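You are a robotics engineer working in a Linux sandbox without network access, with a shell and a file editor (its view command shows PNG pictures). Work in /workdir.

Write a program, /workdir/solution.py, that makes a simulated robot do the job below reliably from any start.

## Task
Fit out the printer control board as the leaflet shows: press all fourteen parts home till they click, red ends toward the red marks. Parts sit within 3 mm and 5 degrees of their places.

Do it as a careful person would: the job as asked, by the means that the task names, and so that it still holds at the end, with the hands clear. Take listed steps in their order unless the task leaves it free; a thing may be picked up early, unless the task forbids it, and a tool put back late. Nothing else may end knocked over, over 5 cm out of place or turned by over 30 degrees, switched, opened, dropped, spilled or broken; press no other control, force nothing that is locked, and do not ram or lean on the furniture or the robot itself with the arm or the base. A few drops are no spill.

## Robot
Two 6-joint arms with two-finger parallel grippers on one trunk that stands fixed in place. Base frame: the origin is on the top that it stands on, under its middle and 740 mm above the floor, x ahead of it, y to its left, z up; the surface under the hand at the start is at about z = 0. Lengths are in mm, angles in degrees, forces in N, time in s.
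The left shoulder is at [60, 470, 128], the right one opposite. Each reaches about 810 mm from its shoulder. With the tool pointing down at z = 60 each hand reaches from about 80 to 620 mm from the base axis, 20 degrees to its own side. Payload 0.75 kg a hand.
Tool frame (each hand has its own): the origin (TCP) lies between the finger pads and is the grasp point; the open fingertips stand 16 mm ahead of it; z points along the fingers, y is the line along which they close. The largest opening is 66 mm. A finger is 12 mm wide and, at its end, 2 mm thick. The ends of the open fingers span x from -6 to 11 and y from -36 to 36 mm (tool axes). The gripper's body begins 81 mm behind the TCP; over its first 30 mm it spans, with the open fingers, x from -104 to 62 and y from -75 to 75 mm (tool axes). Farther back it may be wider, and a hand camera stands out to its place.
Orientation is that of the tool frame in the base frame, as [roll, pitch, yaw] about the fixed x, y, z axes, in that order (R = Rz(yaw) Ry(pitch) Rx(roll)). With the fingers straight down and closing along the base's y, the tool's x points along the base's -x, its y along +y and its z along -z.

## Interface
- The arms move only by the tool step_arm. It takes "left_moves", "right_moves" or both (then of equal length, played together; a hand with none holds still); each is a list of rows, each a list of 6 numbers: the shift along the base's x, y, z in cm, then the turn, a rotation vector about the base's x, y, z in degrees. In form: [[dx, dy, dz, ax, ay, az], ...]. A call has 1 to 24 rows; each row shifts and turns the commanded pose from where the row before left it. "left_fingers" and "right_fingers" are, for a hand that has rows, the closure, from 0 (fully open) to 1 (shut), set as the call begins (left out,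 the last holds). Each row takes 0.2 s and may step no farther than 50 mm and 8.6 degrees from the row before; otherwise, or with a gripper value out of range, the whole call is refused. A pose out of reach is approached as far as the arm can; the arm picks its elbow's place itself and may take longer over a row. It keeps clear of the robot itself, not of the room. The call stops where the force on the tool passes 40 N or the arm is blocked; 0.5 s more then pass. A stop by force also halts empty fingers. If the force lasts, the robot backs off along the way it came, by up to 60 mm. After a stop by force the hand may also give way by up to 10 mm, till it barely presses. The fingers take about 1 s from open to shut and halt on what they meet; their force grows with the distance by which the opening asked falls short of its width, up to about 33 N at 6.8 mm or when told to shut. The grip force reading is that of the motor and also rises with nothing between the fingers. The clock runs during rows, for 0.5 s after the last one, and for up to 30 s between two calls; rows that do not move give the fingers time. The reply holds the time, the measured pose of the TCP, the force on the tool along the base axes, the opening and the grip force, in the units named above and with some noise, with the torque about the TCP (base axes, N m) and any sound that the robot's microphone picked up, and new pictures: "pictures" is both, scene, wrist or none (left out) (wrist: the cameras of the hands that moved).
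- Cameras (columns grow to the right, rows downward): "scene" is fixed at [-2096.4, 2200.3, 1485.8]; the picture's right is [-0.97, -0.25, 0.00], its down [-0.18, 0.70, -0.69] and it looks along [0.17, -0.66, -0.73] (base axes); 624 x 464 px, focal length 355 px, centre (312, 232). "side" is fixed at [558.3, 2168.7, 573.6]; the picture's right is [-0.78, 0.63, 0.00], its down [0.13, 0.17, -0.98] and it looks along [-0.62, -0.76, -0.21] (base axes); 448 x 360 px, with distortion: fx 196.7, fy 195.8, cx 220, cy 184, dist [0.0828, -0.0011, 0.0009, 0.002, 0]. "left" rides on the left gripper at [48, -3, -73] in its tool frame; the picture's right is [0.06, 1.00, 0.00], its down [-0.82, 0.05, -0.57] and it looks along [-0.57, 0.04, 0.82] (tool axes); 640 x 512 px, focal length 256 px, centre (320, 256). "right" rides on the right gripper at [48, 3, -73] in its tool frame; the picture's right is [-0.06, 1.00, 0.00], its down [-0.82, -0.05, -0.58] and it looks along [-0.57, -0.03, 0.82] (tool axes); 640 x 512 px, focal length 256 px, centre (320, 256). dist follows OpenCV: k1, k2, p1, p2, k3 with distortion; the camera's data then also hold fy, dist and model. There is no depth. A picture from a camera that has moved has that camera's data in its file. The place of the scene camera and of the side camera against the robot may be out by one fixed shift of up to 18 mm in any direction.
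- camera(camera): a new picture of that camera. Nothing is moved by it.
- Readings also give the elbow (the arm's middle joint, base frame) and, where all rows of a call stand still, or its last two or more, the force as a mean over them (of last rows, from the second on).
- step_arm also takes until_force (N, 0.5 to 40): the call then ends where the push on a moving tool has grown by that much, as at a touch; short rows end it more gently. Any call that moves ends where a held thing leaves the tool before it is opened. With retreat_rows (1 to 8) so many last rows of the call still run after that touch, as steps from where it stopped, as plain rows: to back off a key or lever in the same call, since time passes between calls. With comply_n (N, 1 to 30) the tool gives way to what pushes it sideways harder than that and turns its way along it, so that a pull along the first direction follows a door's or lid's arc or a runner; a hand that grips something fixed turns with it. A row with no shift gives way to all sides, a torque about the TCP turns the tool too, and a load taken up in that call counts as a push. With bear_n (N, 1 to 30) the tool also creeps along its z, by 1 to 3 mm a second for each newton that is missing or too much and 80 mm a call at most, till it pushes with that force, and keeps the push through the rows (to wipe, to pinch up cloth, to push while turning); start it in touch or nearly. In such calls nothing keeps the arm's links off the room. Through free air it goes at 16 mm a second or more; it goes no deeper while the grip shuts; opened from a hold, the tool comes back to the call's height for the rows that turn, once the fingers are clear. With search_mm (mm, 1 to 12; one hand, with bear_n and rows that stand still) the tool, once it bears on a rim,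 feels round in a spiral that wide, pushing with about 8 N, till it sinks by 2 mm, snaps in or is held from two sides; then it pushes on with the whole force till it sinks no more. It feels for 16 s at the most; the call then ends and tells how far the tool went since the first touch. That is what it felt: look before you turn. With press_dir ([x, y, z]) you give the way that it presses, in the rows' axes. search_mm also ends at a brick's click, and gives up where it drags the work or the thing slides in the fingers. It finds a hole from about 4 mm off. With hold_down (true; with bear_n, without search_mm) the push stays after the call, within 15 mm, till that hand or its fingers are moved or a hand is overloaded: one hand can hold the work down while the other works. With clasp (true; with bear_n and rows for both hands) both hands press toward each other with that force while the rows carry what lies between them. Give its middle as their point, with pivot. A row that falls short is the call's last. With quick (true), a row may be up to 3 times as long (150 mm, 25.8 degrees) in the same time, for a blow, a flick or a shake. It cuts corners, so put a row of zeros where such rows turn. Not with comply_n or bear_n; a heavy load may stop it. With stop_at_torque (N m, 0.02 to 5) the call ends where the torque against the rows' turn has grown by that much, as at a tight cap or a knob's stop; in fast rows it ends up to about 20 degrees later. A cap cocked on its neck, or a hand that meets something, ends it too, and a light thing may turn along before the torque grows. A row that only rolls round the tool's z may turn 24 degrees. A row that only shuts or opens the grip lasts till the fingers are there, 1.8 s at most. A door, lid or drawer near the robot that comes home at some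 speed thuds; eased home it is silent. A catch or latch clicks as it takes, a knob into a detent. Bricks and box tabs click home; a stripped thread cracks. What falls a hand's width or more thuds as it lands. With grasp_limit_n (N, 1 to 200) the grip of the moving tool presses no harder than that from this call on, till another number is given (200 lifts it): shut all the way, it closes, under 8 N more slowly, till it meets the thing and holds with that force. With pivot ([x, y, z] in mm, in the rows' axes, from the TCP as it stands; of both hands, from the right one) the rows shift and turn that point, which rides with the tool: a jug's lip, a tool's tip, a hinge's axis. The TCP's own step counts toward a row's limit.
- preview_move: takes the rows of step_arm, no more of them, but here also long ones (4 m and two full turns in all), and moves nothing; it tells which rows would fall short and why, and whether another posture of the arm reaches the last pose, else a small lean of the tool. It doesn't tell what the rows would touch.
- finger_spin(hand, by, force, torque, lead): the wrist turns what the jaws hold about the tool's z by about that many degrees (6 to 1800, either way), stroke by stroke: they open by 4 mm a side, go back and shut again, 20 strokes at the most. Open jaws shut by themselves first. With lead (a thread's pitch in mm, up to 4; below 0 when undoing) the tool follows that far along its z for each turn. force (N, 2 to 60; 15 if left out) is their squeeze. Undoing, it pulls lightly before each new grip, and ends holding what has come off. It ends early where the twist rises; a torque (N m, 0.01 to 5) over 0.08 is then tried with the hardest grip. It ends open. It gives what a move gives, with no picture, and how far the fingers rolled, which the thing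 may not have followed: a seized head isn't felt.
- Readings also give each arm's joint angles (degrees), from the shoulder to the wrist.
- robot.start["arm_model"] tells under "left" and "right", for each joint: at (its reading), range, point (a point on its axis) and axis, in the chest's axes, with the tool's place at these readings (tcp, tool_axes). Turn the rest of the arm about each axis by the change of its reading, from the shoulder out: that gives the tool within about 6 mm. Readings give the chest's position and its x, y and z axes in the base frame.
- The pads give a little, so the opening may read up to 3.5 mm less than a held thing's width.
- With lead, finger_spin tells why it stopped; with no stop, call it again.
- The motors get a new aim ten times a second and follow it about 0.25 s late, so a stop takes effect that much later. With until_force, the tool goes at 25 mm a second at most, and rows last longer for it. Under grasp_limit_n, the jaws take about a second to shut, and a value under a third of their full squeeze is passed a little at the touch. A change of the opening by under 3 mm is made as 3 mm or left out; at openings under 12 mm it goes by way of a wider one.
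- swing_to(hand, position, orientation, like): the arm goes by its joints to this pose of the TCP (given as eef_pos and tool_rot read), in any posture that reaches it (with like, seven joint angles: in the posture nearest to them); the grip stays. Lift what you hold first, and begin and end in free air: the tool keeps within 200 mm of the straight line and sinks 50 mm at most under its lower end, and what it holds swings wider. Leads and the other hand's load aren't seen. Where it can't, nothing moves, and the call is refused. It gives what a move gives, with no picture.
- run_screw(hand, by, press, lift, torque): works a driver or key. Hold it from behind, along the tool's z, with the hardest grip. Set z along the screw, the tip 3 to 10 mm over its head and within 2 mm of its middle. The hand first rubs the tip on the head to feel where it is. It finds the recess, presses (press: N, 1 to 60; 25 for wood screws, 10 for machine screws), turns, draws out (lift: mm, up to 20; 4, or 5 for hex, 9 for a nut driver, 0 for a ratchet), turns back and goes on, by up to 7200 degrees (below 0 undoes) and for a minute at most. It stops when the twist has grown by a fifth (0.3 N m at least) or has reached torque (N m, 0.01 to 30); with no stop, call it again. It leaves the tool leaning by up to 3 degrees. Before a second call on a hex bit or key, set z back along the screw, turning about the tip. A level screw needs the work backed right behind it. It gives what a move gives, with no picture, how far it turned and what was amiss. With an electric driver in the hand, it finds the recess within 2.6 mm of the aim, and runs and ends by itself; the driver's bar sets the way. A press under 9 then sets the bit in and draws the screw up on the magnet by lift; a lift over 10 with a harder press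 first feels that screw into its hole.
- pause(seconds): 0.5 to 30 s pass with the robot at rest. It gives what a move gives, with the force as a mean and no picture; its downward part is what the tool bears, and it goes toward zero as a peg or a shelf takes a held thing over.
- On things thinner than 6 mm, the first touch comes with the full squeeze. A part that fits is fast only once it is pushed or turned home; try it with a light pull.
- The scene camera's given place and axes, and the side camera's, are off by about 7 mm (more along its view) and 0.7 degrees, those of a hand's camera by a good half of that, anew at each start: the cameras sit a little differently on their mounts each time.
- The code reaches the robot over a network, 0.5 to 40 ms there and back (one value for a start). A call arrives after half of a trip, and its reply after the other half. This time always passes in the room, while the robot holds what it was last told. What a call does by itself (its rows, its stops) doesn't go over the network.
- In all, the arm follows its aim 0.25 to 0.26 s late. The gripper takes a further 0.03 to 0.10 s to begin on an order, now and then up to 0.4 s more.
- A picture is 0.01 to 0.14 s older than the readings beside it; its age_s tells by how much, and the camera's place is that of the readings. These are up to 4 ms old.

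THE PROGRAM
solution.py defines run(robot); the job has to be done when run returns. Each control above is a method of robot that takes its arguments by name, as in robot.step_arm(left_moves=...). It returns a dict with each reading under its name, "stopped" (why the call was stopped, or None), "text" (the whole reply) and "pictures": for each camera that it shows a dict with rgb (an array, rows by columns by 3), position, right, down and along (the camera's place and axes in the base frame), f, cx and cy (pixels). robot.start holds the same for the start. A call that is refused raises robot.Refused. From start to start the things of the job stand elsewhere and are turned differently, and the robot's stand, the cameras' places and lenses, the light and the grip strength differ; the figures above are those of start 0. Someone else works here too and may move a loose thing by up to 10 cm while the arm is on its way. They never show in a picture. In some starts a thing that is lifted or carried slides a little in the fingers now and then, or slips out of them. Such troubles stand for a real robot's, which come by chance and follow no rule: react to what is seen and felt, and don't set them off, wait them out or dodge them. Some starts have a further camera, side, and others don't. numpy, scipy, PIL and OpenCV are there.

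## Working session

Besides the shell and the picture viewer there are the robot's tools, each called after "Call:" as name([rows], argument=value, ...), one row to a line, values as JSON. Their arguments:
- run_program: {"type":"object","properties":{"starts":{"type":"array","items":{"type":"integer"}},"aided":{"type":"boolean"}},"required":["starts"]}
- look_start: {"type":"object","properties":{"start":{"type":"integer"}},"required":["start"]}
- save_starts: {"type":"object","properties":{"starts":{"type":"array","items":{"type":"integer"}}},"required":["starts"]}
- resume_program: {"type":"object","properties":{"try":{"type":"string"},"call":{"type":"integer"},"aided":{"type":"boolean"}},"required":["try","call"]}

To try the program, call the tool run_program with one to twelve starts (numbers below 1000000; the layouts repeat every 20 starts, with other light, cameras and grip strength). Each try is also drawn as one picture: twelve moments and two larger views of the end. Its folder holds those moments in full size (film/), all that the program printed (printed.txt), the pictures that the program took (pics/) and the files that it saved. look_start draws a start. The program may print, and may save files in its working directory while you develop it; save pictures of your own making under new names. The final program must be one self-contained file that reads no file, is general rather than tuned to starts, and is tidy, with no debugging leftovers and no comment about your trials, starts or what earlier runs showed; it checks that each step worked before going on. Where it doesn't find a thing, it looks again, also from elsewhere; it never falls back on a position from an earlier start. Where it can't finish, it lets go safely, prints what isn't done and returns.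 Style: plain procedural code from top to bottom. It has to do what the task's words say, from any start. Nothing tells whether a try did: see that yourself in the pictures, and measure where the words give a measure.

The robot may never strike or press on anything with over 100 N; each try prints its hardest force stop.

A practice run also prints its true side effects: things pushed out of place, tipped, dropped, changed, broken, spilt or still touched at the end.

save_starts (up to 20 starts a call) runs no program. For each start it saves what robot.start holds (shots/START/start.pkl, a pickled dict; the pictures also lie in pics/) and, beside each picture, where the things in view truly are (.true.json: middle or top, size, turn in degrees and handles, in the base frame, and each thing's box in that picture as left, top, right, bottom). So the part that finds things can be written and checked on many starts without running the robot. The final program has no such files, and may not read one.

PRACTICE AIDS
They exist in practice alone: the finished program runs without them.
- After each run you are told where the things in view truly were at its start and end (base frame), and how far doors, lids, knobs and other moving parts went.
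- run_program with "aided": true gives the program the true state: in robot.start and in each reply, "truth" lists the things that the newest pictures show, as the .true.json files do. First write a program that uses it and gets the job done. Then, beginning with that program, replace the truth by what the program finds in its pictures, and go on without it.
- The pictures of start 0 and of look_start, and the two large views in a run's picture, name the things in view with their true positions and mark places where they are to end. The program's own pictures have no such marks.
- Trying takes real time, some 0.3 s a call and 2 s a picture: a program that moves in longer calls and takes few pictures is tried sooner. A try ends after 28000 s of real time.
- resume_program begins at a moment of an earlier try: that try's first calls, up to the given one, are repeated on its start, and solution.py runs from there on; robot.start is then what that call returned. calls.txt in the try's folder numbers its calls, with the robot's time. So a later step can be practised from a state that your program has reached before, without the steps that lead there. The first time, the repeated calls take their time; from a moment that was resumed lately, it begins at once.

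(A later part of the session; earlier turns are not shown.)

```bash
cd /workdir && ls && ls src dev && wc -l src/* solution.py && ls runs | tail -30
```

```text
__pycache__
dev
mk
pics
py
runs
shots
solution.py
src
start0
dev:
an8.py
an9.py
an9b.py
arm.py
ba.py
ba3.pkl
base.py
board_ba.py
board_ba2.py
board_ba3.py
boot.py
dv.py
exp10.py
exp5.py
exp6.py
exp7.py
fails
finger.pkl
finger_fit.py
inc
kin.py
layouts.py
lib.py
models.py
orth.py
part_fit.py
partviews.py
pfit.py
plays.py
s.py
stack
stiff.py
t1.py
t_band.py
t_bias.py
t_cmd.py
t_cmd2.py
t_conv.py
t_drift.py
t_feat.py
t_feat2.py
t_find0.py
t_h1.py
t_h2.py
t_h3.py
t_h4.py
t_h5.py
t_h6.py
t_h7.py
t_h8.py
t_h9.py
t_kf.py
t_lab.py
t_lr.py
t_lr2.py
t_mat.py
t_moves.py
t_plan.py
t_rack.py
t_rack2.py
t_seated.py
t_survey.py
v.py
vis.py
x_calib.py
x_survey.py
z_log.py

src:
a_geo.py
b_models.py
c_vis.py
d_find.py
e_arm.py
f_space.py
g_calib.py
h_survey.py
i_plan.py
j_hand.py
y_run.py
    69 src/a_geo.py
    87 src/b_models.py
   192 src/c_vis.py
   179 src/d_find.py
   215 src/e_arm.py
   155 src/f_space.py
   168 src/g_calib.py
   147 src/h_survey.py
   123 src/i_plan.py
   204 src/j_hand.py
    88 src/y_run.py
  1726 solution.py
  3353 total
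018_start49
018_start50
018_start51
018_start52
018_start53
018_start54
018_start55
019_start47
020_start56
020_start57
020_start58
020_start59
020_start60
020_start61
020_start62
020_start63
020_start64
020_start67
021_start65
021_start66
021_start68
021_start69
021_start70
021_start71
021_start72
021_start73
021_start74
021_start75
021_start76
021_start77
```

```bash
cd /workdir && cat src/a_geo.py src/b_models.py
```

```text
import cv2
import numpy as np
from scipy.spatial import ConvexHull
from scipy.spatial.transform import Rotation

inv = np.linalg.inv
norm = np.linalg.norm


# Poses and solids. Lengths are in mm, angles in degrees; a pose is a 4 x 4 matrix.

def frame(p=(0, 0, 0), turn=(0, 0, 0)):
    """Pose from a shift and a rotation vector."""
    T = np.eye(4)
    T[:3, :3] = cv2.Rodrigues(np.radians(np.array(turn, float)))[0]
    T[:3, 3] = p
    return T


def twist(T):
    """Shift and rotation vector of a pose, as six numbers."""
    return np.r_[T[:3, 3], Rotation.from_matrix(T[:3, :3]).as_rotvec(degrees=True)]


def apply(T, points):
    return np.asarray(points, float) @ T[:3, :3].T + T[:3, 3]


def raised(T, by):
    return frame((0, 0, by)) @ T


def hull(points, paint):
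    """A convex solid: its corners, its face planes and its paint."""
    points = np.array(points, float)
    return points, np.unique(ConvexHull(points).equations.round(4) + 0.0, axis=0), paint


def box(x, y, sx, sy, z0, z1, paint, bevel=0.0):
    half = np.array([sx, sy, z1 - z0]) / 2
    corners = np.array([(a, b, c) for a in (-1, 1) for b in (-1, 1) for c in (-1, 1)])
    cuts = bevel * (1 - np.eye(3)) if bevel else np.zeros((1, 3))
    return hull(np.vstack([corners * (half - cut) for cut in cuts]) + (x, y, (z0 + z1) / 2), paint)


def drum(x, y, diameter, z0, z1, paint, sides=16):
    angles = np.arange(sides) * 2 * np.pi / sides
    return hull([(x + diameter / 2 * np.cos(a), y + diameter / 2 * np.sin(a), z) for a in angles for z in (z0, z1)], paint)


def shell(x, y, sx, sy, wall, z0, z1, paint):
    return ([box(x + a * (sx - wall) / 2, y, wall, sy, z0, z1, paint) for a in (-1, 1)]
            + [box(x, y + a * (sy - wall) / 2, sx - 2 * wall, wall, z0, z1, paint) for a in (-1, 1)])


def corners_of(solids):
    return np.vstack([solid[0] for solid in solids])


def moved(solids, T):
    return [(apply(T, points), planes @ inv(T), paint) for points, planes, paint in solids]


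def loosely(T, point, shift, turn):
    """Spread of a pose in its own frame, from spreads of a shift and of a turn about one of its points along the outer axes."""
    A = np.zeros((6, 6))
    A[:3, :3] = A[3:, 3:] = T[:3, :3].T
    A[:3, 3:] = np.radians(np.cross(np.array(point, float), T[:3, :3])).T
    return A @ np.diag(np.r_[shift, turn] ** 2.0) @ A.T


# What the things look like.

BLACK, SILVER, RED, YELLOW, GREEN, BLUE, PURPLE, LIME, ORANGE, GOLD, SOCKET, PRINT, WOOD, MAT = range(14)
PAINTS = np.array([(52, 48, 44), (195, 182, 162), (205, 50, 42), (250, 220, 55), (82, 168, 80), (58, 95, 175), (100, 48, 108),
                   (150, 165, 98), (210, 113, 48), (180, 130, 60), (75, 72, 70), (215, 205, 185), (205, 175, 115), (80, 100, 130)], 'f')


def header(count, y):
    """Two rows of pins with their plastic strips."""
    return ([box(0, s * y, 2.54 * count, 2.5, 5.6, 8.1, BLACK) for s in (-1, 1)]
            + [box((k - (count - 1) / 2) * 2.54, s * y, 0.7, 0.7, 0, 10.1, GOLD) for s in (-1, 1) for k in range(count)])


def fuse(paint):
    return dict(size=(19, 5.5, 19), key=paint, fine=[], depth=6.5, grips=[(0, 19, (0, 0, 13.5), True)],
                solids=[box(0, 0, 19, 5.5, 6.5, 19, paint, 0.7)] + [box(s * 4.55, 0, 5.1, 0.8, 0, 7, SILVER) for s in (-1, 1)])


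# A part's frame has its origin at the pin tips, z up and x toward the red end. 'depth' is how far it goes into its
# socket; a grip is the axis that the fingers close along, the width there, the place of the fingertips, and whether
# the part can be pressed home in it.
KINDS = {
    'display': dict(size=(46, 32, 15.7), key=LIME, fine=header(12, 14), depth=5.6, grips=[(0, 46, (0, 0, 3.5), True), (1, 32, (0, 0, 3), False)], solids=[
        box(0, 0, 46, 32, 8.1, 9.7, BLUE), box(-1.9, 0, 38.2, 23, 9.7, 15.55, BLACK), box(-1.9, 0, 35, 20.2, 15.55, 15.7, LIME),
        box(20.6, 0, 4.6, 18, 9.7, 12.3, RED)]),
    'processor': dict(size=(53, 26, 13.6), key=RED, fine=header(15, 11.5), depth=5.6, grips=[(0, 52, (0, 0, 3.5), True), (1, 26, (0, 0, 3), False)], solids=[
        box(0, 0, 52, 26, 8.1, 9.7, BLACK), box(6.1, 0, 18, 17.2, 9.7, 13, SILVER), box(22.3, 0, 6.9, 18, 9.7, 11.5, RED),
        box(-23.1, 0, 7.6, 8.8, 9.7, 13.6, SILVER)]),
    'driver': dict(size=(20.5, 15.5, 22.9), key=BLUE, fine=header(8, 6.35), depth=5.6, grips=[(1, 10.1, (-1, 0, 14), True), (0, 12.7, (-1.7, 0, 16), True)], solids=[
        box(0, 0, 20.5, 15.5, 8.1, 9.7, PURPLE), box(-1.7, 0, 12.7, 10.1, 9.7, 11.9, BLUE), box(7.9, 0, 4.3, 9.3, 9.7, 12.4, RED),
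        *[box(-1.7, 2.25 * k, 12.7, 1.1, 11.9, 22.9, BLUE) for k in range(-2, 3)]]),
    'relay': dict(size=(22, 16, 30), key=BLUE, fine=[], depth=8, grips=[(0, 22, (0, 0, 16), True), (1, 16, (0, 0, 16), True)], solids=[
        box(0, 0, 22, 16, 8, 30, BLUE, 0.8), *[box(6 * s, 0, 0.8, 6, 0, 8, GOLD) for s in (-1, 1)]]),
    'yellow fuse': fuse(YELLOW),
    'red fuse': fuse(RED),
    'knob': dict(size=(18, 18, 16.3), key=SILVER, fine=[], depth=10, grips=[(0, 18, (0, 0, 5), True)], solids=[
        drum(0, 0, 17.8, 0, 16, BLACK), drum(0, 0, 14.2, 16, 16.3, SILVER)]),
    'terminal': dict(size=(17, 14, 24.5), key=GREEN, fine=[], depth=8, grips=[(0, 17, (0, 0, 14), True), (1, 14, (0, 0, 14), True)], solids=[
        box(0, 0, 17, 14, 8, 24, GREEN, 0.5), box(0, 0, 14.8, 7, 0, 9, GREEN, 0.5),
        *[box(5.1 * k, 4.6 * s, 2.85, 2.85, 24, 24.6 if s else 24.1, ORANGE if s else BLACK) for k in (-1, 0, 1) for s in (-1, 0, 1)]])}


def outline_of(kind, T):
    return apply(T, corners_of(KINDS[kind]['solids'] + KINDS[kind]['fine']))


# The board's frame has its origin in the middle of the printed face, x toward the drivers and y toward the fuses.
# The sockets in the leaflet's order: the kind of part, the middle of the mouth, and the part's turn.
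SOCKETS = [('display', (-42, -8, 8.4), -90), ('processor', (-2, -26, 8.4), -90),
           *[('driver', (34, y, 8.4), 180) for y in (75, 37, -1, -39)],
           ('relay', (-10, 42, 10), 90), ('relay', (-42, 42, 10), 90), ('yellow fuse', (-38, 80, 8.5), 90), ('red fuse', (-4, 80, 8.5), 90),
           ('knob', (-42, -52, 20), 0), *[('terminal', (x, -84, 10), 90) for x in (40, 2, -36)]]
BOARD_HEIGHT = 20
BOARD = [box(0, 0, 143.6, 229.6, -18, -9, WOOD), box(0, 0, 124, 208, -1.6, 0, PRINT),
         box(-42, -35, 18, 4, 0, 0.1, RED), box(-2, -56, 18, 4, 0, 0.1, RED),
         box(-38, 80, 14, 26, 0, 0.1, YELLOW), box(-4, 80, 14, 26, 0, 0.1, RED),
         box(-38, 80, 6.8, 20.4, 0, 8.5, SOCKET), box(-4, 80, 6.8, 20.4, 0, 8.5, SOCKET),
         box(-56, -8, 5.6, 33.4, 0, 8.4, SOCKET), box(-28, -8, 5.6, 33.4, 0, 8.4, SOCKET),
         box(-13.4, -26, 5.6, 41.1, 0, 8.4, SOCKET), box(9.4, -26, 5.6, 41.1, 0, 8.4, SOCKET),
         box(-42, -52, 12, 12, 0, 7, SILVER), drum(-42, -52, 5, 7, 20, SILVER, 8),
         *[solid for y in (75, 37, -1, -39) for solid in (
             box(18, y, 4, 14, 0, 0.1, RED), drum(34, y, 5, 0, 6, SOCKET, 8),
             box(34, y - 6.35, 23.3, 5.6, 0, 8.4, SOCKET), box(34, y + 6.35, 23.3, 5.6, 0, 8.4, SOCKET))],
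         *[box(x, y, 15.2, 9.6, 0, 10, SOCKET) for x in (-10, -42) for y in (36, 48)],
         *[solid for x in (40, 2, -36) for solid in shell(x, -84, 11.4, 19.4, 2.4, 0, 10, GREEN)]]

# The rest of the work place, in the same frame: the mats, the rack's plate and holders, and the scrap tray.
MATS = [box(-10, 10, 300, 500, -20, -18, MAT), box(-10, 480, 300, 420, -20, -18, MAT)]
PLATE = box(-5, -175, 250, 44, -20, -15, SOCKET)
FIXTURES = ([box(x, -175, width, 21, -15, -6, SOCKET) for x, width in ((94, 13), (42, 13), (-9, 13), (-65, 8), (-110, 8))]
            + shell(5, 336, 87, 112, 5, -18, 4, RED))
GROUND = [box(0, 30, 220, 330, -19, -18, MAT)]


def fingers(gap):
    """The fingers' four bars, in the tool's frame."""
    return [hull([(edge + slant * d + w * (width + widening * d), s * (gap / 2 + y), 16 - d) for d in (0, 54) for w in (0, 1)
                  for y in (0.105 * d, 1.44 + thickening * d)], BLACK)
            for s in (-1, 1) for edge, slant, width, widening, thickening in ((8.29, 0.194, -9.6, 0, 0.448), (-1.63, -0.379, 9, -0.011, 0.422))]


def knuckles(gap):
    """The fingers' roots, drawn generously."""
    return ([hull([(x, s * (gap / 2 + y), z) for y in (3, 26) for x, z in ((6, -26), (17, -26), (28, -42), (28, -58), (6, -58))], BLACK) for s in (-1, 1)]
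            + [box(-6, s * (gap / 2 + 14), 50, 24, -72, -34, BLACK) for s in (-1, 1)])
```

```bash
cd /workdir && cat src/c_vis.py src/d_find.py
```

```text
# Drawing the models and fitting them to pictures.

def render(bodies, lens, window, scale, up):
    """Draws (solids, pose in the camera) pairs. Gives inverse depth, face number, and each face's body, paint and shade."""
    f, cx, cy = lens
    u0, v0, u1, v1 = window
    xs = (((np.arange(round((u1 - u0) * scale)) + 0.5) / scale + u0 - cx) / f).astype('f')
    ys = (((np.arange(round((v1 - v0) * scale)) + 0.5) / scale + v0 - cy) / f).astype('f')
    near = np.zeros((len(ys), len(xs)), 'f')
    face = np.zeros(near.shape, np.int32)
    owners, paints, shades = [-1], [0], [0]
    for index, (solids, T) in enumerate(bodies):
        for points, planes, paint in solids:
            q = points @ T[:3, :3].T + T[:3, 3]
            if q[:, 2].max() < 1:
                continue
            q = q[:, :2] / np.maximum(q[:, 2:], 1e-3)
            i0, i1 = np.searchsorted(xs, (q[:, 0].min(), q[:, 0].max()))
            j0, j1 = np.searchsorted(ys, (q[:, 1].min(), q[:, 1].max()))
            if i0 == i1 or j0 == j1:
                continue
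            n = planes[:, :3] @ T[:3, :3].T
            d = planes[:, 3] - n @ T[:3, 3] + 1e-7
            front = d > 0
            if not front.any():
                continue
            k = (-n / d[:, None]).astype('f')
            w = (k[:, :1] * xs[i0:i1])[:, None, :] + (k[:, 1:2] * ys[j0:j1] + k[:, 2:])[:, :, None]
            entry = w[front].min(0)
            hit = (entry > w[~front].max(0)) & (entry > near[j0:j1, i0:i1])
            near[j0:j1, i0:i1][hit] = entry[hit]
            face[j0:j1, i0:i1][hit] = len(owners) + w[:, hit][front].argmin(0)
            owners += [index] * int(front.sum())
            paints += [paint] * int(front.sum())
            shades += list(0.62 + 0.38 * np.clip(n[front] @ up, -0.4, 1))
    return near, face, np.array(owners), np.array(paints), np.array(shades, 'f')[:, None]


def cover_of(shot, bodies):
    height, width = shot['rgb'].shape[:2]
    face = render(bodies, shot['lens'], (0, 0, width, height), 0.5, shot['up'])[1]
    return cv2.resize((face > 0).astype('u1'), (width, height), interpolation=cv2.INTER_NEAREST) > 0


def project(lens, points):
    return points[..., :2] / np.maximum(points[..., 2:], 1e-3) * lens[0] + lens[1:]


def window_of(shot, solids, T, margin):
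    uv = project(shot['lens'], apply(T, corners_of(solids)))
    size = shot['rgb'].shape[1::-1]
    return (*np.clip(uv.min(0) - margin, 0, size).astype(int), *np.clip(uv.max(0) + margin + 1, 0, size).astype(int))


def fill_in(image, known, sigma):
    """The image with its unknown pixels filled from the known ones around them."""
    known = known.astype('f')[..., None]
    total, weight = image * known, known + 0
    for s, share in ((sigma, 1e-2), (4 * sigma, 1e-4)):
        total = total + share * cv2.GaussianBlur(image * known, (0, 0), s)
        weight = weight + share * cv2.GaussianBlur(known, (0, 0), s)[..., None]
    return total / (weight + 1e-9)


def grow(mask, by):
    return cv2.dilate(mask.astype('u1'), cv2.getStructuringElement(cv2.MORPH_ELLIPSE, (2 * by + 1,) * 2)) > 0


def sample(image, uv):
    return cv2.remap(image, uv.astype('f'), None, cv2.INTER_LINEAR, borderMode=cv2.BORDER_REPLICATE)


def match_edges(shot, solids, T, others, reach, scale, own_colours=False):
    """Finds the edges of the drawn body in the picture, each along its normal."""
    window = u0, v0, u1, v1 = window_of(shot, solids, T, reach + 6)
    if min(u1 - u0, v1 - v0) < 12:
        return None
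    near, face, owners, paints, shades = render([(solids, T)] + others, shot['lens'], window, scale, shot['up'])
    colours = PAINTS[paints] * shades
    real = shot['rgb'][v0:v1, u0:u1]
    size = (u1 - u0, v1 - v0)
    small = cv2.resize(face, size, interpolation=cv2.INTER_NEAREST_EXACT)
    hidden = shot['hidden'][v0:v1, u0:u1]
    if own_colours:
        clean = cv2.morphologyEx(small.astype('f'), cv2.MORPH_GRADIENT, np.ones((3, 3))) == 0
        trust = (np.where(clean, 1, 0.15) * (small > 0) * ~hidden).ravel()
        count = np.bincount(small.ravel(), trust, len(colours))[:, None]
        total = np.stack([np.bincount(small.ravel(), trust * real[..., c].ravel(), len(colours)) for c in range(3)], 1)
        alike = (paints[:, None] == paints) & (owners[:, None] == owners)
        colours = colours * (alike @ total + 8 * colours) / (alike @ (count * colours) + 8 * colours + 1e-3)
        colours = ((total + 3 * colours) / (count + 3)).astype('f')
    drawn = cv2.resize(colours[face], size, interpolation=cv2.INTER_AREA)
    cover = cv2.resize((face > 0).astype('f'), size, interpolation=cv2.INTER_AREA)
    if cover.min() < 1:
        drawn += (1 - cover[..., None]) * fill_in(real, ~grow((cover > 0) | hidden, min(reach, 3)), 2)
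    drawn = cv2.GaussianBlur(drawn, (0, 0), 0.7)
    gx, gy = cv2.Sobel(drawn, -1, 1, 0) / 8, cv2.Sobel(drawn, -1, 0, 1) / 8
    xx, xy, yy = (gx * gx).sum(2), (gx * gy).sum(2), (gy * gy).sum(2)
    strength = np.sqrt(xx + yy)
    angle = 0.5 * np.arctan2(2 * xy, xx - yy)
    nearest = cv2.resize(cv2.dilate(near, np.ones((2 * scale + 1,) * 2)), size, interpolation=cv2.INTER_NEAREST_EXACT)
    own = cv2.resize(cv2.dilate(near * (owners[face] == 0), np.ones((2 * scale + 1,) * 2)), size, interpolation=cv2.INTER_NEAREST_EXACT)
    usable = (strength > 5) & (own > 0) & (own == nearest) & ~grow(hidden, 2)
    usable[:3] = usable[-3:] = usable[:, :3] = usable[:, -3:] = False
    v, u = np.nonzero(usable)
    if len(u) < 20:
        return None
    uv, n = np.c_[u, v].astype('f'), np.c_[np.cos(angle[v, u]), np.sin(angle[v, u])]
    ridge = np.flatnonzero(strength[v, u] >= sample(strength, np.stack([uv + n, uv - n], 1)).max(1))
    ridge = ridge[::len(ridge) // 1500 + 1]
    if len(ridge) < 12:
        return None
    u, v, uv, n = u[ridge], v[ridge], uv[ridge], n[ridge]
    along = np.c_[-n[:, 1], n[:, 0]]

    def slopes(image, half):
        line = uv[:, None] + np.arange(-half, half + 0.1, 0.5)[None, :, None] * n[:, None]
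        profile = sum(sample(image, line + k * along[:, None]) for k in (-1, 0, 1)) / 3
        return profile[:, 2:] - profile[:, :-2], profile.mean((1, 2))

    wanted, level = slopes(drawn, 2.5)
    seen, light = slopes(real, 2.5 + reach)
    seen = np.lib.stride_tricks.sliding_window_view(seen, wanted.shape[1], axis=1)
    energy = (wanted ** 2).sum((1, 2))[:, None] + 1e-3
    floor = energy * (0.3 * (light + 20) / (level + 20))[:, None] ** 2
    fit = np.einsum('nkcs,nsc->nk', seen, wanted) / np.sqrt(energy * ((seen ** 2).sum((2, 3)) + floor + 150))
    shifts = np.arange(-reach, reach + 0.1, 0.5)
    k = (fit * np.exp(-0.3 * (shifts / reach) ** 2))[:, 1:-1].argmax(1) + 1
    a, b, c = (fit[np.arange(len(k)), k + j] for j in (-1, 0, 1))
    offset = shifts[k] + 0.5 * np.clip(0.5 * (a - c) / np.minimum(a - 2 * b + c, -1e-6), -1, 1)
    weight = np.clip((b - 0.35) / 0.45, 0, 1) ** 2
    rays = np.c_[(uv + [u0 + 0.5, v0 + 0.5] - shot['lens'][1:]) / shot['lens'][0], np.ones(len(uv))]
    pull = np.c_[n, -(n * rays[:, :2]).sum(1)] * (shot['lens'][0] * own[v, u])[:, None] @ T[:3, :3]
    points = apply(inv(T), rays / own[v, u][:, None])
    return dict(J=np.c_[pull, np.radians(np.cross(points, pull))], offset=offset, weight=weight,
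                drawn=drawn, real=real, inside=(own > 0) & ~hidden)


def fit_pose(shot, solids, T, spread, reaches, others=(), scale=1, own_colours=False, prior=None):
    """Refines a body's pose in the camera. Gives the pose, the share of its edges that fit, and the information matrix."""
    prior = T if prior is None else prior
    stiff = np.diag(1 / np.array(spread, float) ** 2) if np.ndim(spread) == 1 else inv(spread)
    for reach in reaches:
        m = match_edges(shot, solids, T, list(others), reach, scale, own_colours and reach <= 3)
        if m is None:
            return prior, 0.0, np.zeros((6, 6))
        x, back = np.zeros(6), twist(inv(T) @ prior)
        for tolerance in np.array([1, 0.7, 0.5, 0.35, 0.25, 0.25]) * reach + 0.2:
            w = 0.3 * m['weight'] / (1 + ((m['offset'] - m['J'] @ x) / tolerance) ** 2) ** 2
            information = m['J'].T @ (m['J'] * w[:, None])
            x = np.linalg.solve(information + stiff, m['J'].T @ (w * m['offset']) + stiff @ back)
        T = T @ frame(x[:3], x[3:])
    return T, float(np.mean(m['weight'] * (abs(m['offset'] - m['J'] @ x) < 0.8))), information


def contrast(image, known, sigma):
    """Log colour less its local mean, and zero where unknown."""
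    log, known = np.log(image + 25), known.astype('f')[..., None]
    mean = cv2.GaussianBlur(log * known, (0, 0), sigma) / (cv2.GaussianBlur(known, (0, 0), sigma)[..., None] + 1e-4)
    return cv2.GaussianBlur((log - mean) * known, (0, 0), 0.8)


def ground_point(shot, uv, height):
    ray = shot['pose'][:3, :3] @ np.r_[(np.array(uv) - shot['lens'][1:]) / shot['lens'][0], 1]
    return shot['pose'][:3, 3] + ray * (height - shot['pose'][2, 3]) / min(ray[2], -0.05)


def search_pose(shot, solids, ground, guesses):
    """Rough poses of a large flat body in the camera, where its drawing best matches the picture; the best first."""
    height, width = shot['hidden'].shape
    size = (width // 4, height // 4)
    real = contrast(cv2.resize(shot['rgb'], size, interpolation=cv2.INTER_AREA), cv2.resize(shot['hidden'].astype('f'), size) < 0.01, 5)

    def slid(T, reach):
        C = inv(shot['pose']) @ T
        near, face, owners, paints, shades = render([(solids, C), (ground, C)], shot['lens'], (0, 0, width, height), 0.25, shot['up'])
        own = (owners[face] == 0) & ~shot['hidden'][2::4, 2::4]
        if own.sum() < 200:
            return 0, T
        drawn = contrast((PAINTS[paints] * shades)[face], face > 0, 5)
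        match = cv2.matchTemplate(np.pad(real, ((reach, reach), (reach, reach), (0, 0))), drawn, cv2.TM_CCORR) / norm(drawn)
        _, score, _, at = cv2.minMaxLoc(match)
        uv = 4 * np.argwhere(own).mean(0)[::-1]
        return score, frame(ground_point(shot, uv + 4 * (np.array(at) - reach), T[2, 3]) - ground_point(shot, uv, T[2, 3])) @ T

    found = sorted((slid(slid(T, 20)[1], 6) for T in guesses), key=lambda f: -f[0])[:3]
    for step in (1, 1, 0.6, 0.4, 0.25):
        for change in np.diag([0, 0, 14, 4, 4, 4])[2:] * step:
            found = [max(f, *[slid(f[1] @ frame(s * change[:3], s * change[3:]), 4) for s in (-1, 1)], key=lambda f: f[0]) for f in found]
    return [inv(shot['pose']) @ T for score, T in sorted(found, key=lambda f: -f[0])]


# Finding loose parts.

UPRIGHT, ON_FACE, ON_END = (0, 0, 0), (90, 0, 0), (0, 90, 0)
RESTS = {'display': [(UPRIGHT, 360)], 'processor': [(UPRIGHT, 360)], 'driver': [(UPRIGHT, 360)], 'knob': [(UPRIGHT, 1)],
         'relay': [(UPRIGHT, 180), (ON_FACE, 360), (ON_END, 360)], 'terminal': [(UPRIGHT, 180), (ON_FACE, 360), (ON_END, 360)],
         'yellow fuse': [(ON_FACE, 360)], 'red fuse': [(ON_FACE, 360)]}


def paint_costs():
    """For each colour, on a grid, and each paint: how unlikely that paint is to look so, with shade and glare."""
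    colours = np.log(np.stack(np.meshgrid(*[np.arange(24, 276, 8, dtype='f')] * 3, indexing='ij'), -1))
    costs = np.full((32, 32, 32, GOLD + 1), 8, 'f')
    for paint in range(GOLD + 1):
        for gain in np.exp(np.arange(-1, 0.5, 0.1)):
            for glare in (0, 10, 22, 36, 52, 70, 90, 115, 145, 180):
                seen = np.log(np.minimum(gain * PAINTS[paint] + glare * np.array([1, 0.96, 0.9]), 255) + 20).astype('f')
                cost = ((colours - seen) ** 2).sum(-1) / 0.11 ** 2 + (np.log(gain / 0.85) / 0.36) ** 2 + (glare / 14) ** 0.6
                costs[..., paint] = np.minimum(costs[..., paint], cost)
    return costs


PAINT_COSTS = paint_costs()


def middle(kind, T):
    return apply(T, (0, 0, KINDS[kind]['size'][2] / 2))


def resting(kind, rest, place, yaw):
    """Pose of a part that rests this way with the middle of its footprint at this place."""
    size = np.array(KINDS[kind]['size'])
    T = frame(turn=rest) @ frame((0, 0, -size[2] / 2))
    return frame(place, (0, 0, yaw)) @ raised(T, abs(T[2, :3]) @ size / 2)


def costs_of(image):
    cells = np.clip(image / 8, 0, 31).astype(int)
    return PAINT_COSTS[cells[..., 0], cells[..., 1], cells[..., 2]]


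def weigh_colours(shot, floor, scenery):
    """Notes for each paint how much better it explains each pixel than the table round that pixel does."""
    image = cv2.GaussianBlur(shot['rgb'], (0, 0), 0.6)
    covered = shot['hidden'] | grow(cover_of(shot, scenery), 2)
    pixels = shot['lens'][0] / (shot['pose'][2, 3] - floor)
    small = cv2.resize(image, None, fx=0.25, fy=0.25, interpolation=cv2.INTER_AREA)
    known = cv2.resize(covered.astype('f'), small.shape[1::-1], interpolation=cv2.INTER_AREA) == 0
    small = np.where(known[..., None], small, fill_in(small, known, 3)).astype('u1')
    plain = cv2.resize(cv2.medianBlur(small, int(9 * pixels) * 2 + 1), image.shape[1::-1])
    change = np.log((image + 20) / (plain.astype('f') + 20))
    light = change.mean(2)
    tint = ((change - light[..., None]) ** 2).sum(2)
    strange = np.minimum(tint / 0.07 ** 2 + (light / np.where(light > 0, 0.12, 0.2)) ** 2, 10)
    full = (strange[..., None] - costs_of(image)).astype('f') * ~covered[..., None]
    half = (full[::2, ::2] + full[1::2, ::2] + full[::2, 1::2] + full[1::2, 1::2]) / 4
    return dict(shot, scenery=scenery, pixels=pixels, support=full,
                maps={scale: np.pad(m, ((40, 40), (40, 40), (0, 0))) for scale, m in ((1, full), (0.5, half))})


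def overlap(shot, kind, T, reach):
    """Slides the drawn part over the evidence. Gives the best sum in square mm, its mean, and the pose shifted level to there."""
    solids, C = KINDS[kind]['solids'], inv(shot['pose'])
    centre = apply(C, middle(kind, T))
    pixels = shot['lens'][0] / centre[2]
    scale = 1 if pixels < 1.6 else 0.5
    u0, v0, u1, v1 = window_of(shot, solids, C @ T, 1)
    u0, v0, u1, v1 = u0 // 2 * 2, v0 // 2 * 2, u1 // 2 * 2, v1 // 2 * 2
    if min(u1 - u0, v1 - v0) < 6:
        return -1e9, 0, T
    near, face, owners, paints, shades = render([(solids, C @ T)], shot['lens'], (u0, v0, u1, v1), scale, shot['up'])
    slide = min(int(reach * pixels * scale) + 1, 40)
    patch = shot['maps'][scale][int(v0 * scale) + 40 - slide:int(v1 * scale) + 40 + slide, int(u0 * scale) + 40 - slide:int(u1 * scale) + 40 + slide]
    drawn = np.where(face > 0, paints[face], -1)
    total = sum(cv2.matchTemplate(np.ascontiguousarray(patch[..., paint]), (drawn == paint).astype('f'), cv2.TM_CCORR) for paint in set(paints[1:]))
    _, best, _, at = cv2.minMaxLoc(total + np.zeros((2 * slide + 1,) * 2, 'f'))
    place = ground_point(shot, project(shot['lens'], centre) + (np.array(at) - slide) / scale, middle(kind, T)[2])
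    return best / (pixels * scale) ** 2, best / max((face > 0).sum(), 1), frame(place - middle(kind, T)) @ T


def in_sight(shot, points):
    """The share of these points that the picture shows."""
    u, v = project(shot['lens'], apply(inv(shot['pose']), points)).T
    height, width = shot['hidden'].shape
    inside = (u > 2) & (u < width - 2) & (v > 2) & (v < height - 2)
    return (~shot['hidden'][v[inside].astype(int), u[inside].astype(int)]).sum() / len(u)


def fit_part(shot, kind, T, scenery, spread, reaches, by_size=0.03):
    """Refines a part's pose by its edges. Gives the pose, the share of edges that fit, and how sure this picture alone is."""
    C, centre = inv(shot['pose']), (0, 0, KINDS[kind]['size'][2] / 2)
    seen, edges, information = fit_pose(shot, KINDS[kind]['solids'], C @ T, spread, reaches, scenery, 2, True)
    ray = np.r_[apply(inv(seen), (0, 0, 0)) - centre, 0, 0, 0] * by_size
    doubt = inv(information + np.eye(6) / 900) + np.outer(ray, ray) + loosely(T, centre, [0.2] * 3, [1.2] * 3)
    return shot['pose'] @ seen, edges, doubt


def blend(estimates):
    """The mean of (pose, spread) pairs."""
    T = estimates[-1][0]
    total = sum(inv(spread) for _, spread in estimates)
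    x = np.linalg.solve(total, sum(inv(spread) @ twist(inv(T) @ pose) for pose, spread in estimates))
    return T @ frame(x[:3], x[3:])


def on_table(kind, T, shift, turn):
    return loosely(T, (0, 0, KINDS[kind]['size'][2] / 2), shift, turn)


def judge(shot, kind, T, lean=1):
    """Refines a guess and rates it by its edges, its colours, and how well its main colour keeps within its outline."""
    solids, C = KINDS[kind]['solids'], inv(shot['pose'])
    if in_sight(shot, apply(T, corners_of(solids))) < 0.6:
        return None
    pixels = shot['lens'][0] / apply(C, middle(kind, T))[2]
    T, edges, doubt = fit_part(shot, kind, T, shot['scenery'], on_table(kind, T, (3, 3, 1), (lean, lean, 10)), (4, 3, 2) if pixels > 1.4 else (3, 2))
    score, mean, _ = overlap(shot, kind, T, 0)
    if mean < 0.5:
        return None
    window = u0, v0, u1, v1 = window_of(shot, solids, C @ T, 9)
    inside = grow(render([(solids, C @ T)], shot['lens'], window, 1, shot['up'])[1] > 0, 1)
    ring = grow(inside, int(3 * pixels) + 1) & ~inside & ~shot['hidden'][v0:v1, u0:u1]
    spill = np.maximum(shot['support'][v0:v1, u0:u1, KINDS[kind]['key']], 0)[ring].sum() / (ring.sum() + 1)
    rating = mean + 5.6 * edges - 1.6 * spill
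    if kind == 'knob':
        cap = apply(C @ T, [(x, y, 16.3) for x in np.arange(-3.5, 4) for y in np.arange(-3.5, 4)])
        shine = sample(shot['rgb'], project(shot['lens'], cap)[None] - 0.5).mean(2)
        rating -= 12 * max(0.85 - shine.min() / (shine.max() + 1), 0)
    return dict(kind=kind, pose=T, doubt=doubt, rating=rating, weight=np.log(score) + 1.3 * edges, pixels=pixels)


def guess_poses(shot, kind, uv, floor):
    """The best few ways for a part to lie with its main colour at a place in the picture."""
    spot = corners_of([s for s in KINDS[kind]['solids'] if s[2] == KINDS[kind]['key']]).mean(0)
    tried = []
    for rest, period in RESTS[kind]:
        ring = []
        for yaw in range(0, period, 20):
            T = resting(kind, rest, (0, 0, floor), yaw)
            ring.append(overlap(shot, kind, frame(ground_point(shot, uv, apply(T, spot)[2]) - apply(T, spot)) @ T, 7))
        tried += [t for k, t in enumerate(ring) if t[1] > 0.8 and t[0] >= max(ring[k - 1][0], ring[(k + 1) % len(ring)][0])]
    tried.sort(key=lambda t: -t[0])
    poses = []
    for score, mean, T in tried[:7]:
        if score > 0.7 * tried[0][0]:
            about = frame(middle(kind, T))
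            poses.append(max([(score, mean, T)] + [overlap(shot, kind, about @ frame(turn=(0, 0, turn)) @ inv(about) @ T, 2) for turn in (7, -7)],
                             key=lambda t: t[0])[2])
    return poses


def find_parts(shot, kinds, floor, wanted):
    """Rated guesses at parts of these kinds in a picture, at places that pass the test 'wanted'."""
    found = []
    for kind in kinds:
        blobs = cv2.GaussianBlur(np.maximum(shot['support'][..., KINDS[kind]['key']], 0), (0, 0), (1.5 if kind == 'processor' else 3.5) * shot['pixels'])
        peaks = (blobs == cv2.dilate(blobs, np.ones((int(16 * shot['pixels']),) * 2))) & (blobs > 1.2)
        peaks = [(u, v) for v, u in sorted(zip(*np.nonzero(peaks)), key=lambda at: -blobs[at]) if wanted(ground_point(shot, (u, v), floor + 10))]
        found += [judge(shot, kind, T) for uv in peaks[:12] for T in guess_poses(shot, kind, uv, floor)]
    return [part for part in found if part]


def without_doubles(found):
    kept = []
    for part in sorted(found, key=lambda p: -p['weight']):
        if not any(same_place(other, part) for other in kept):
            kept.append(part)
    return kept


def same_place(a, b):
    """Whether the middle of one part lies in or close to the other."""
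    for part, other in ((a, b), (b, a)):
        size = np.array(KINDS[part['kind']]['size'])
        at = np.r_[middle(other['kind'], other['pose'])[:2], middle(part['kind'], part['pose'])[2]]
        if (abs(apply(inv(part['pose']), at) - (0, 0, size[2] / 2)) < size / 2 + 3).all():
            return True
    return False
```

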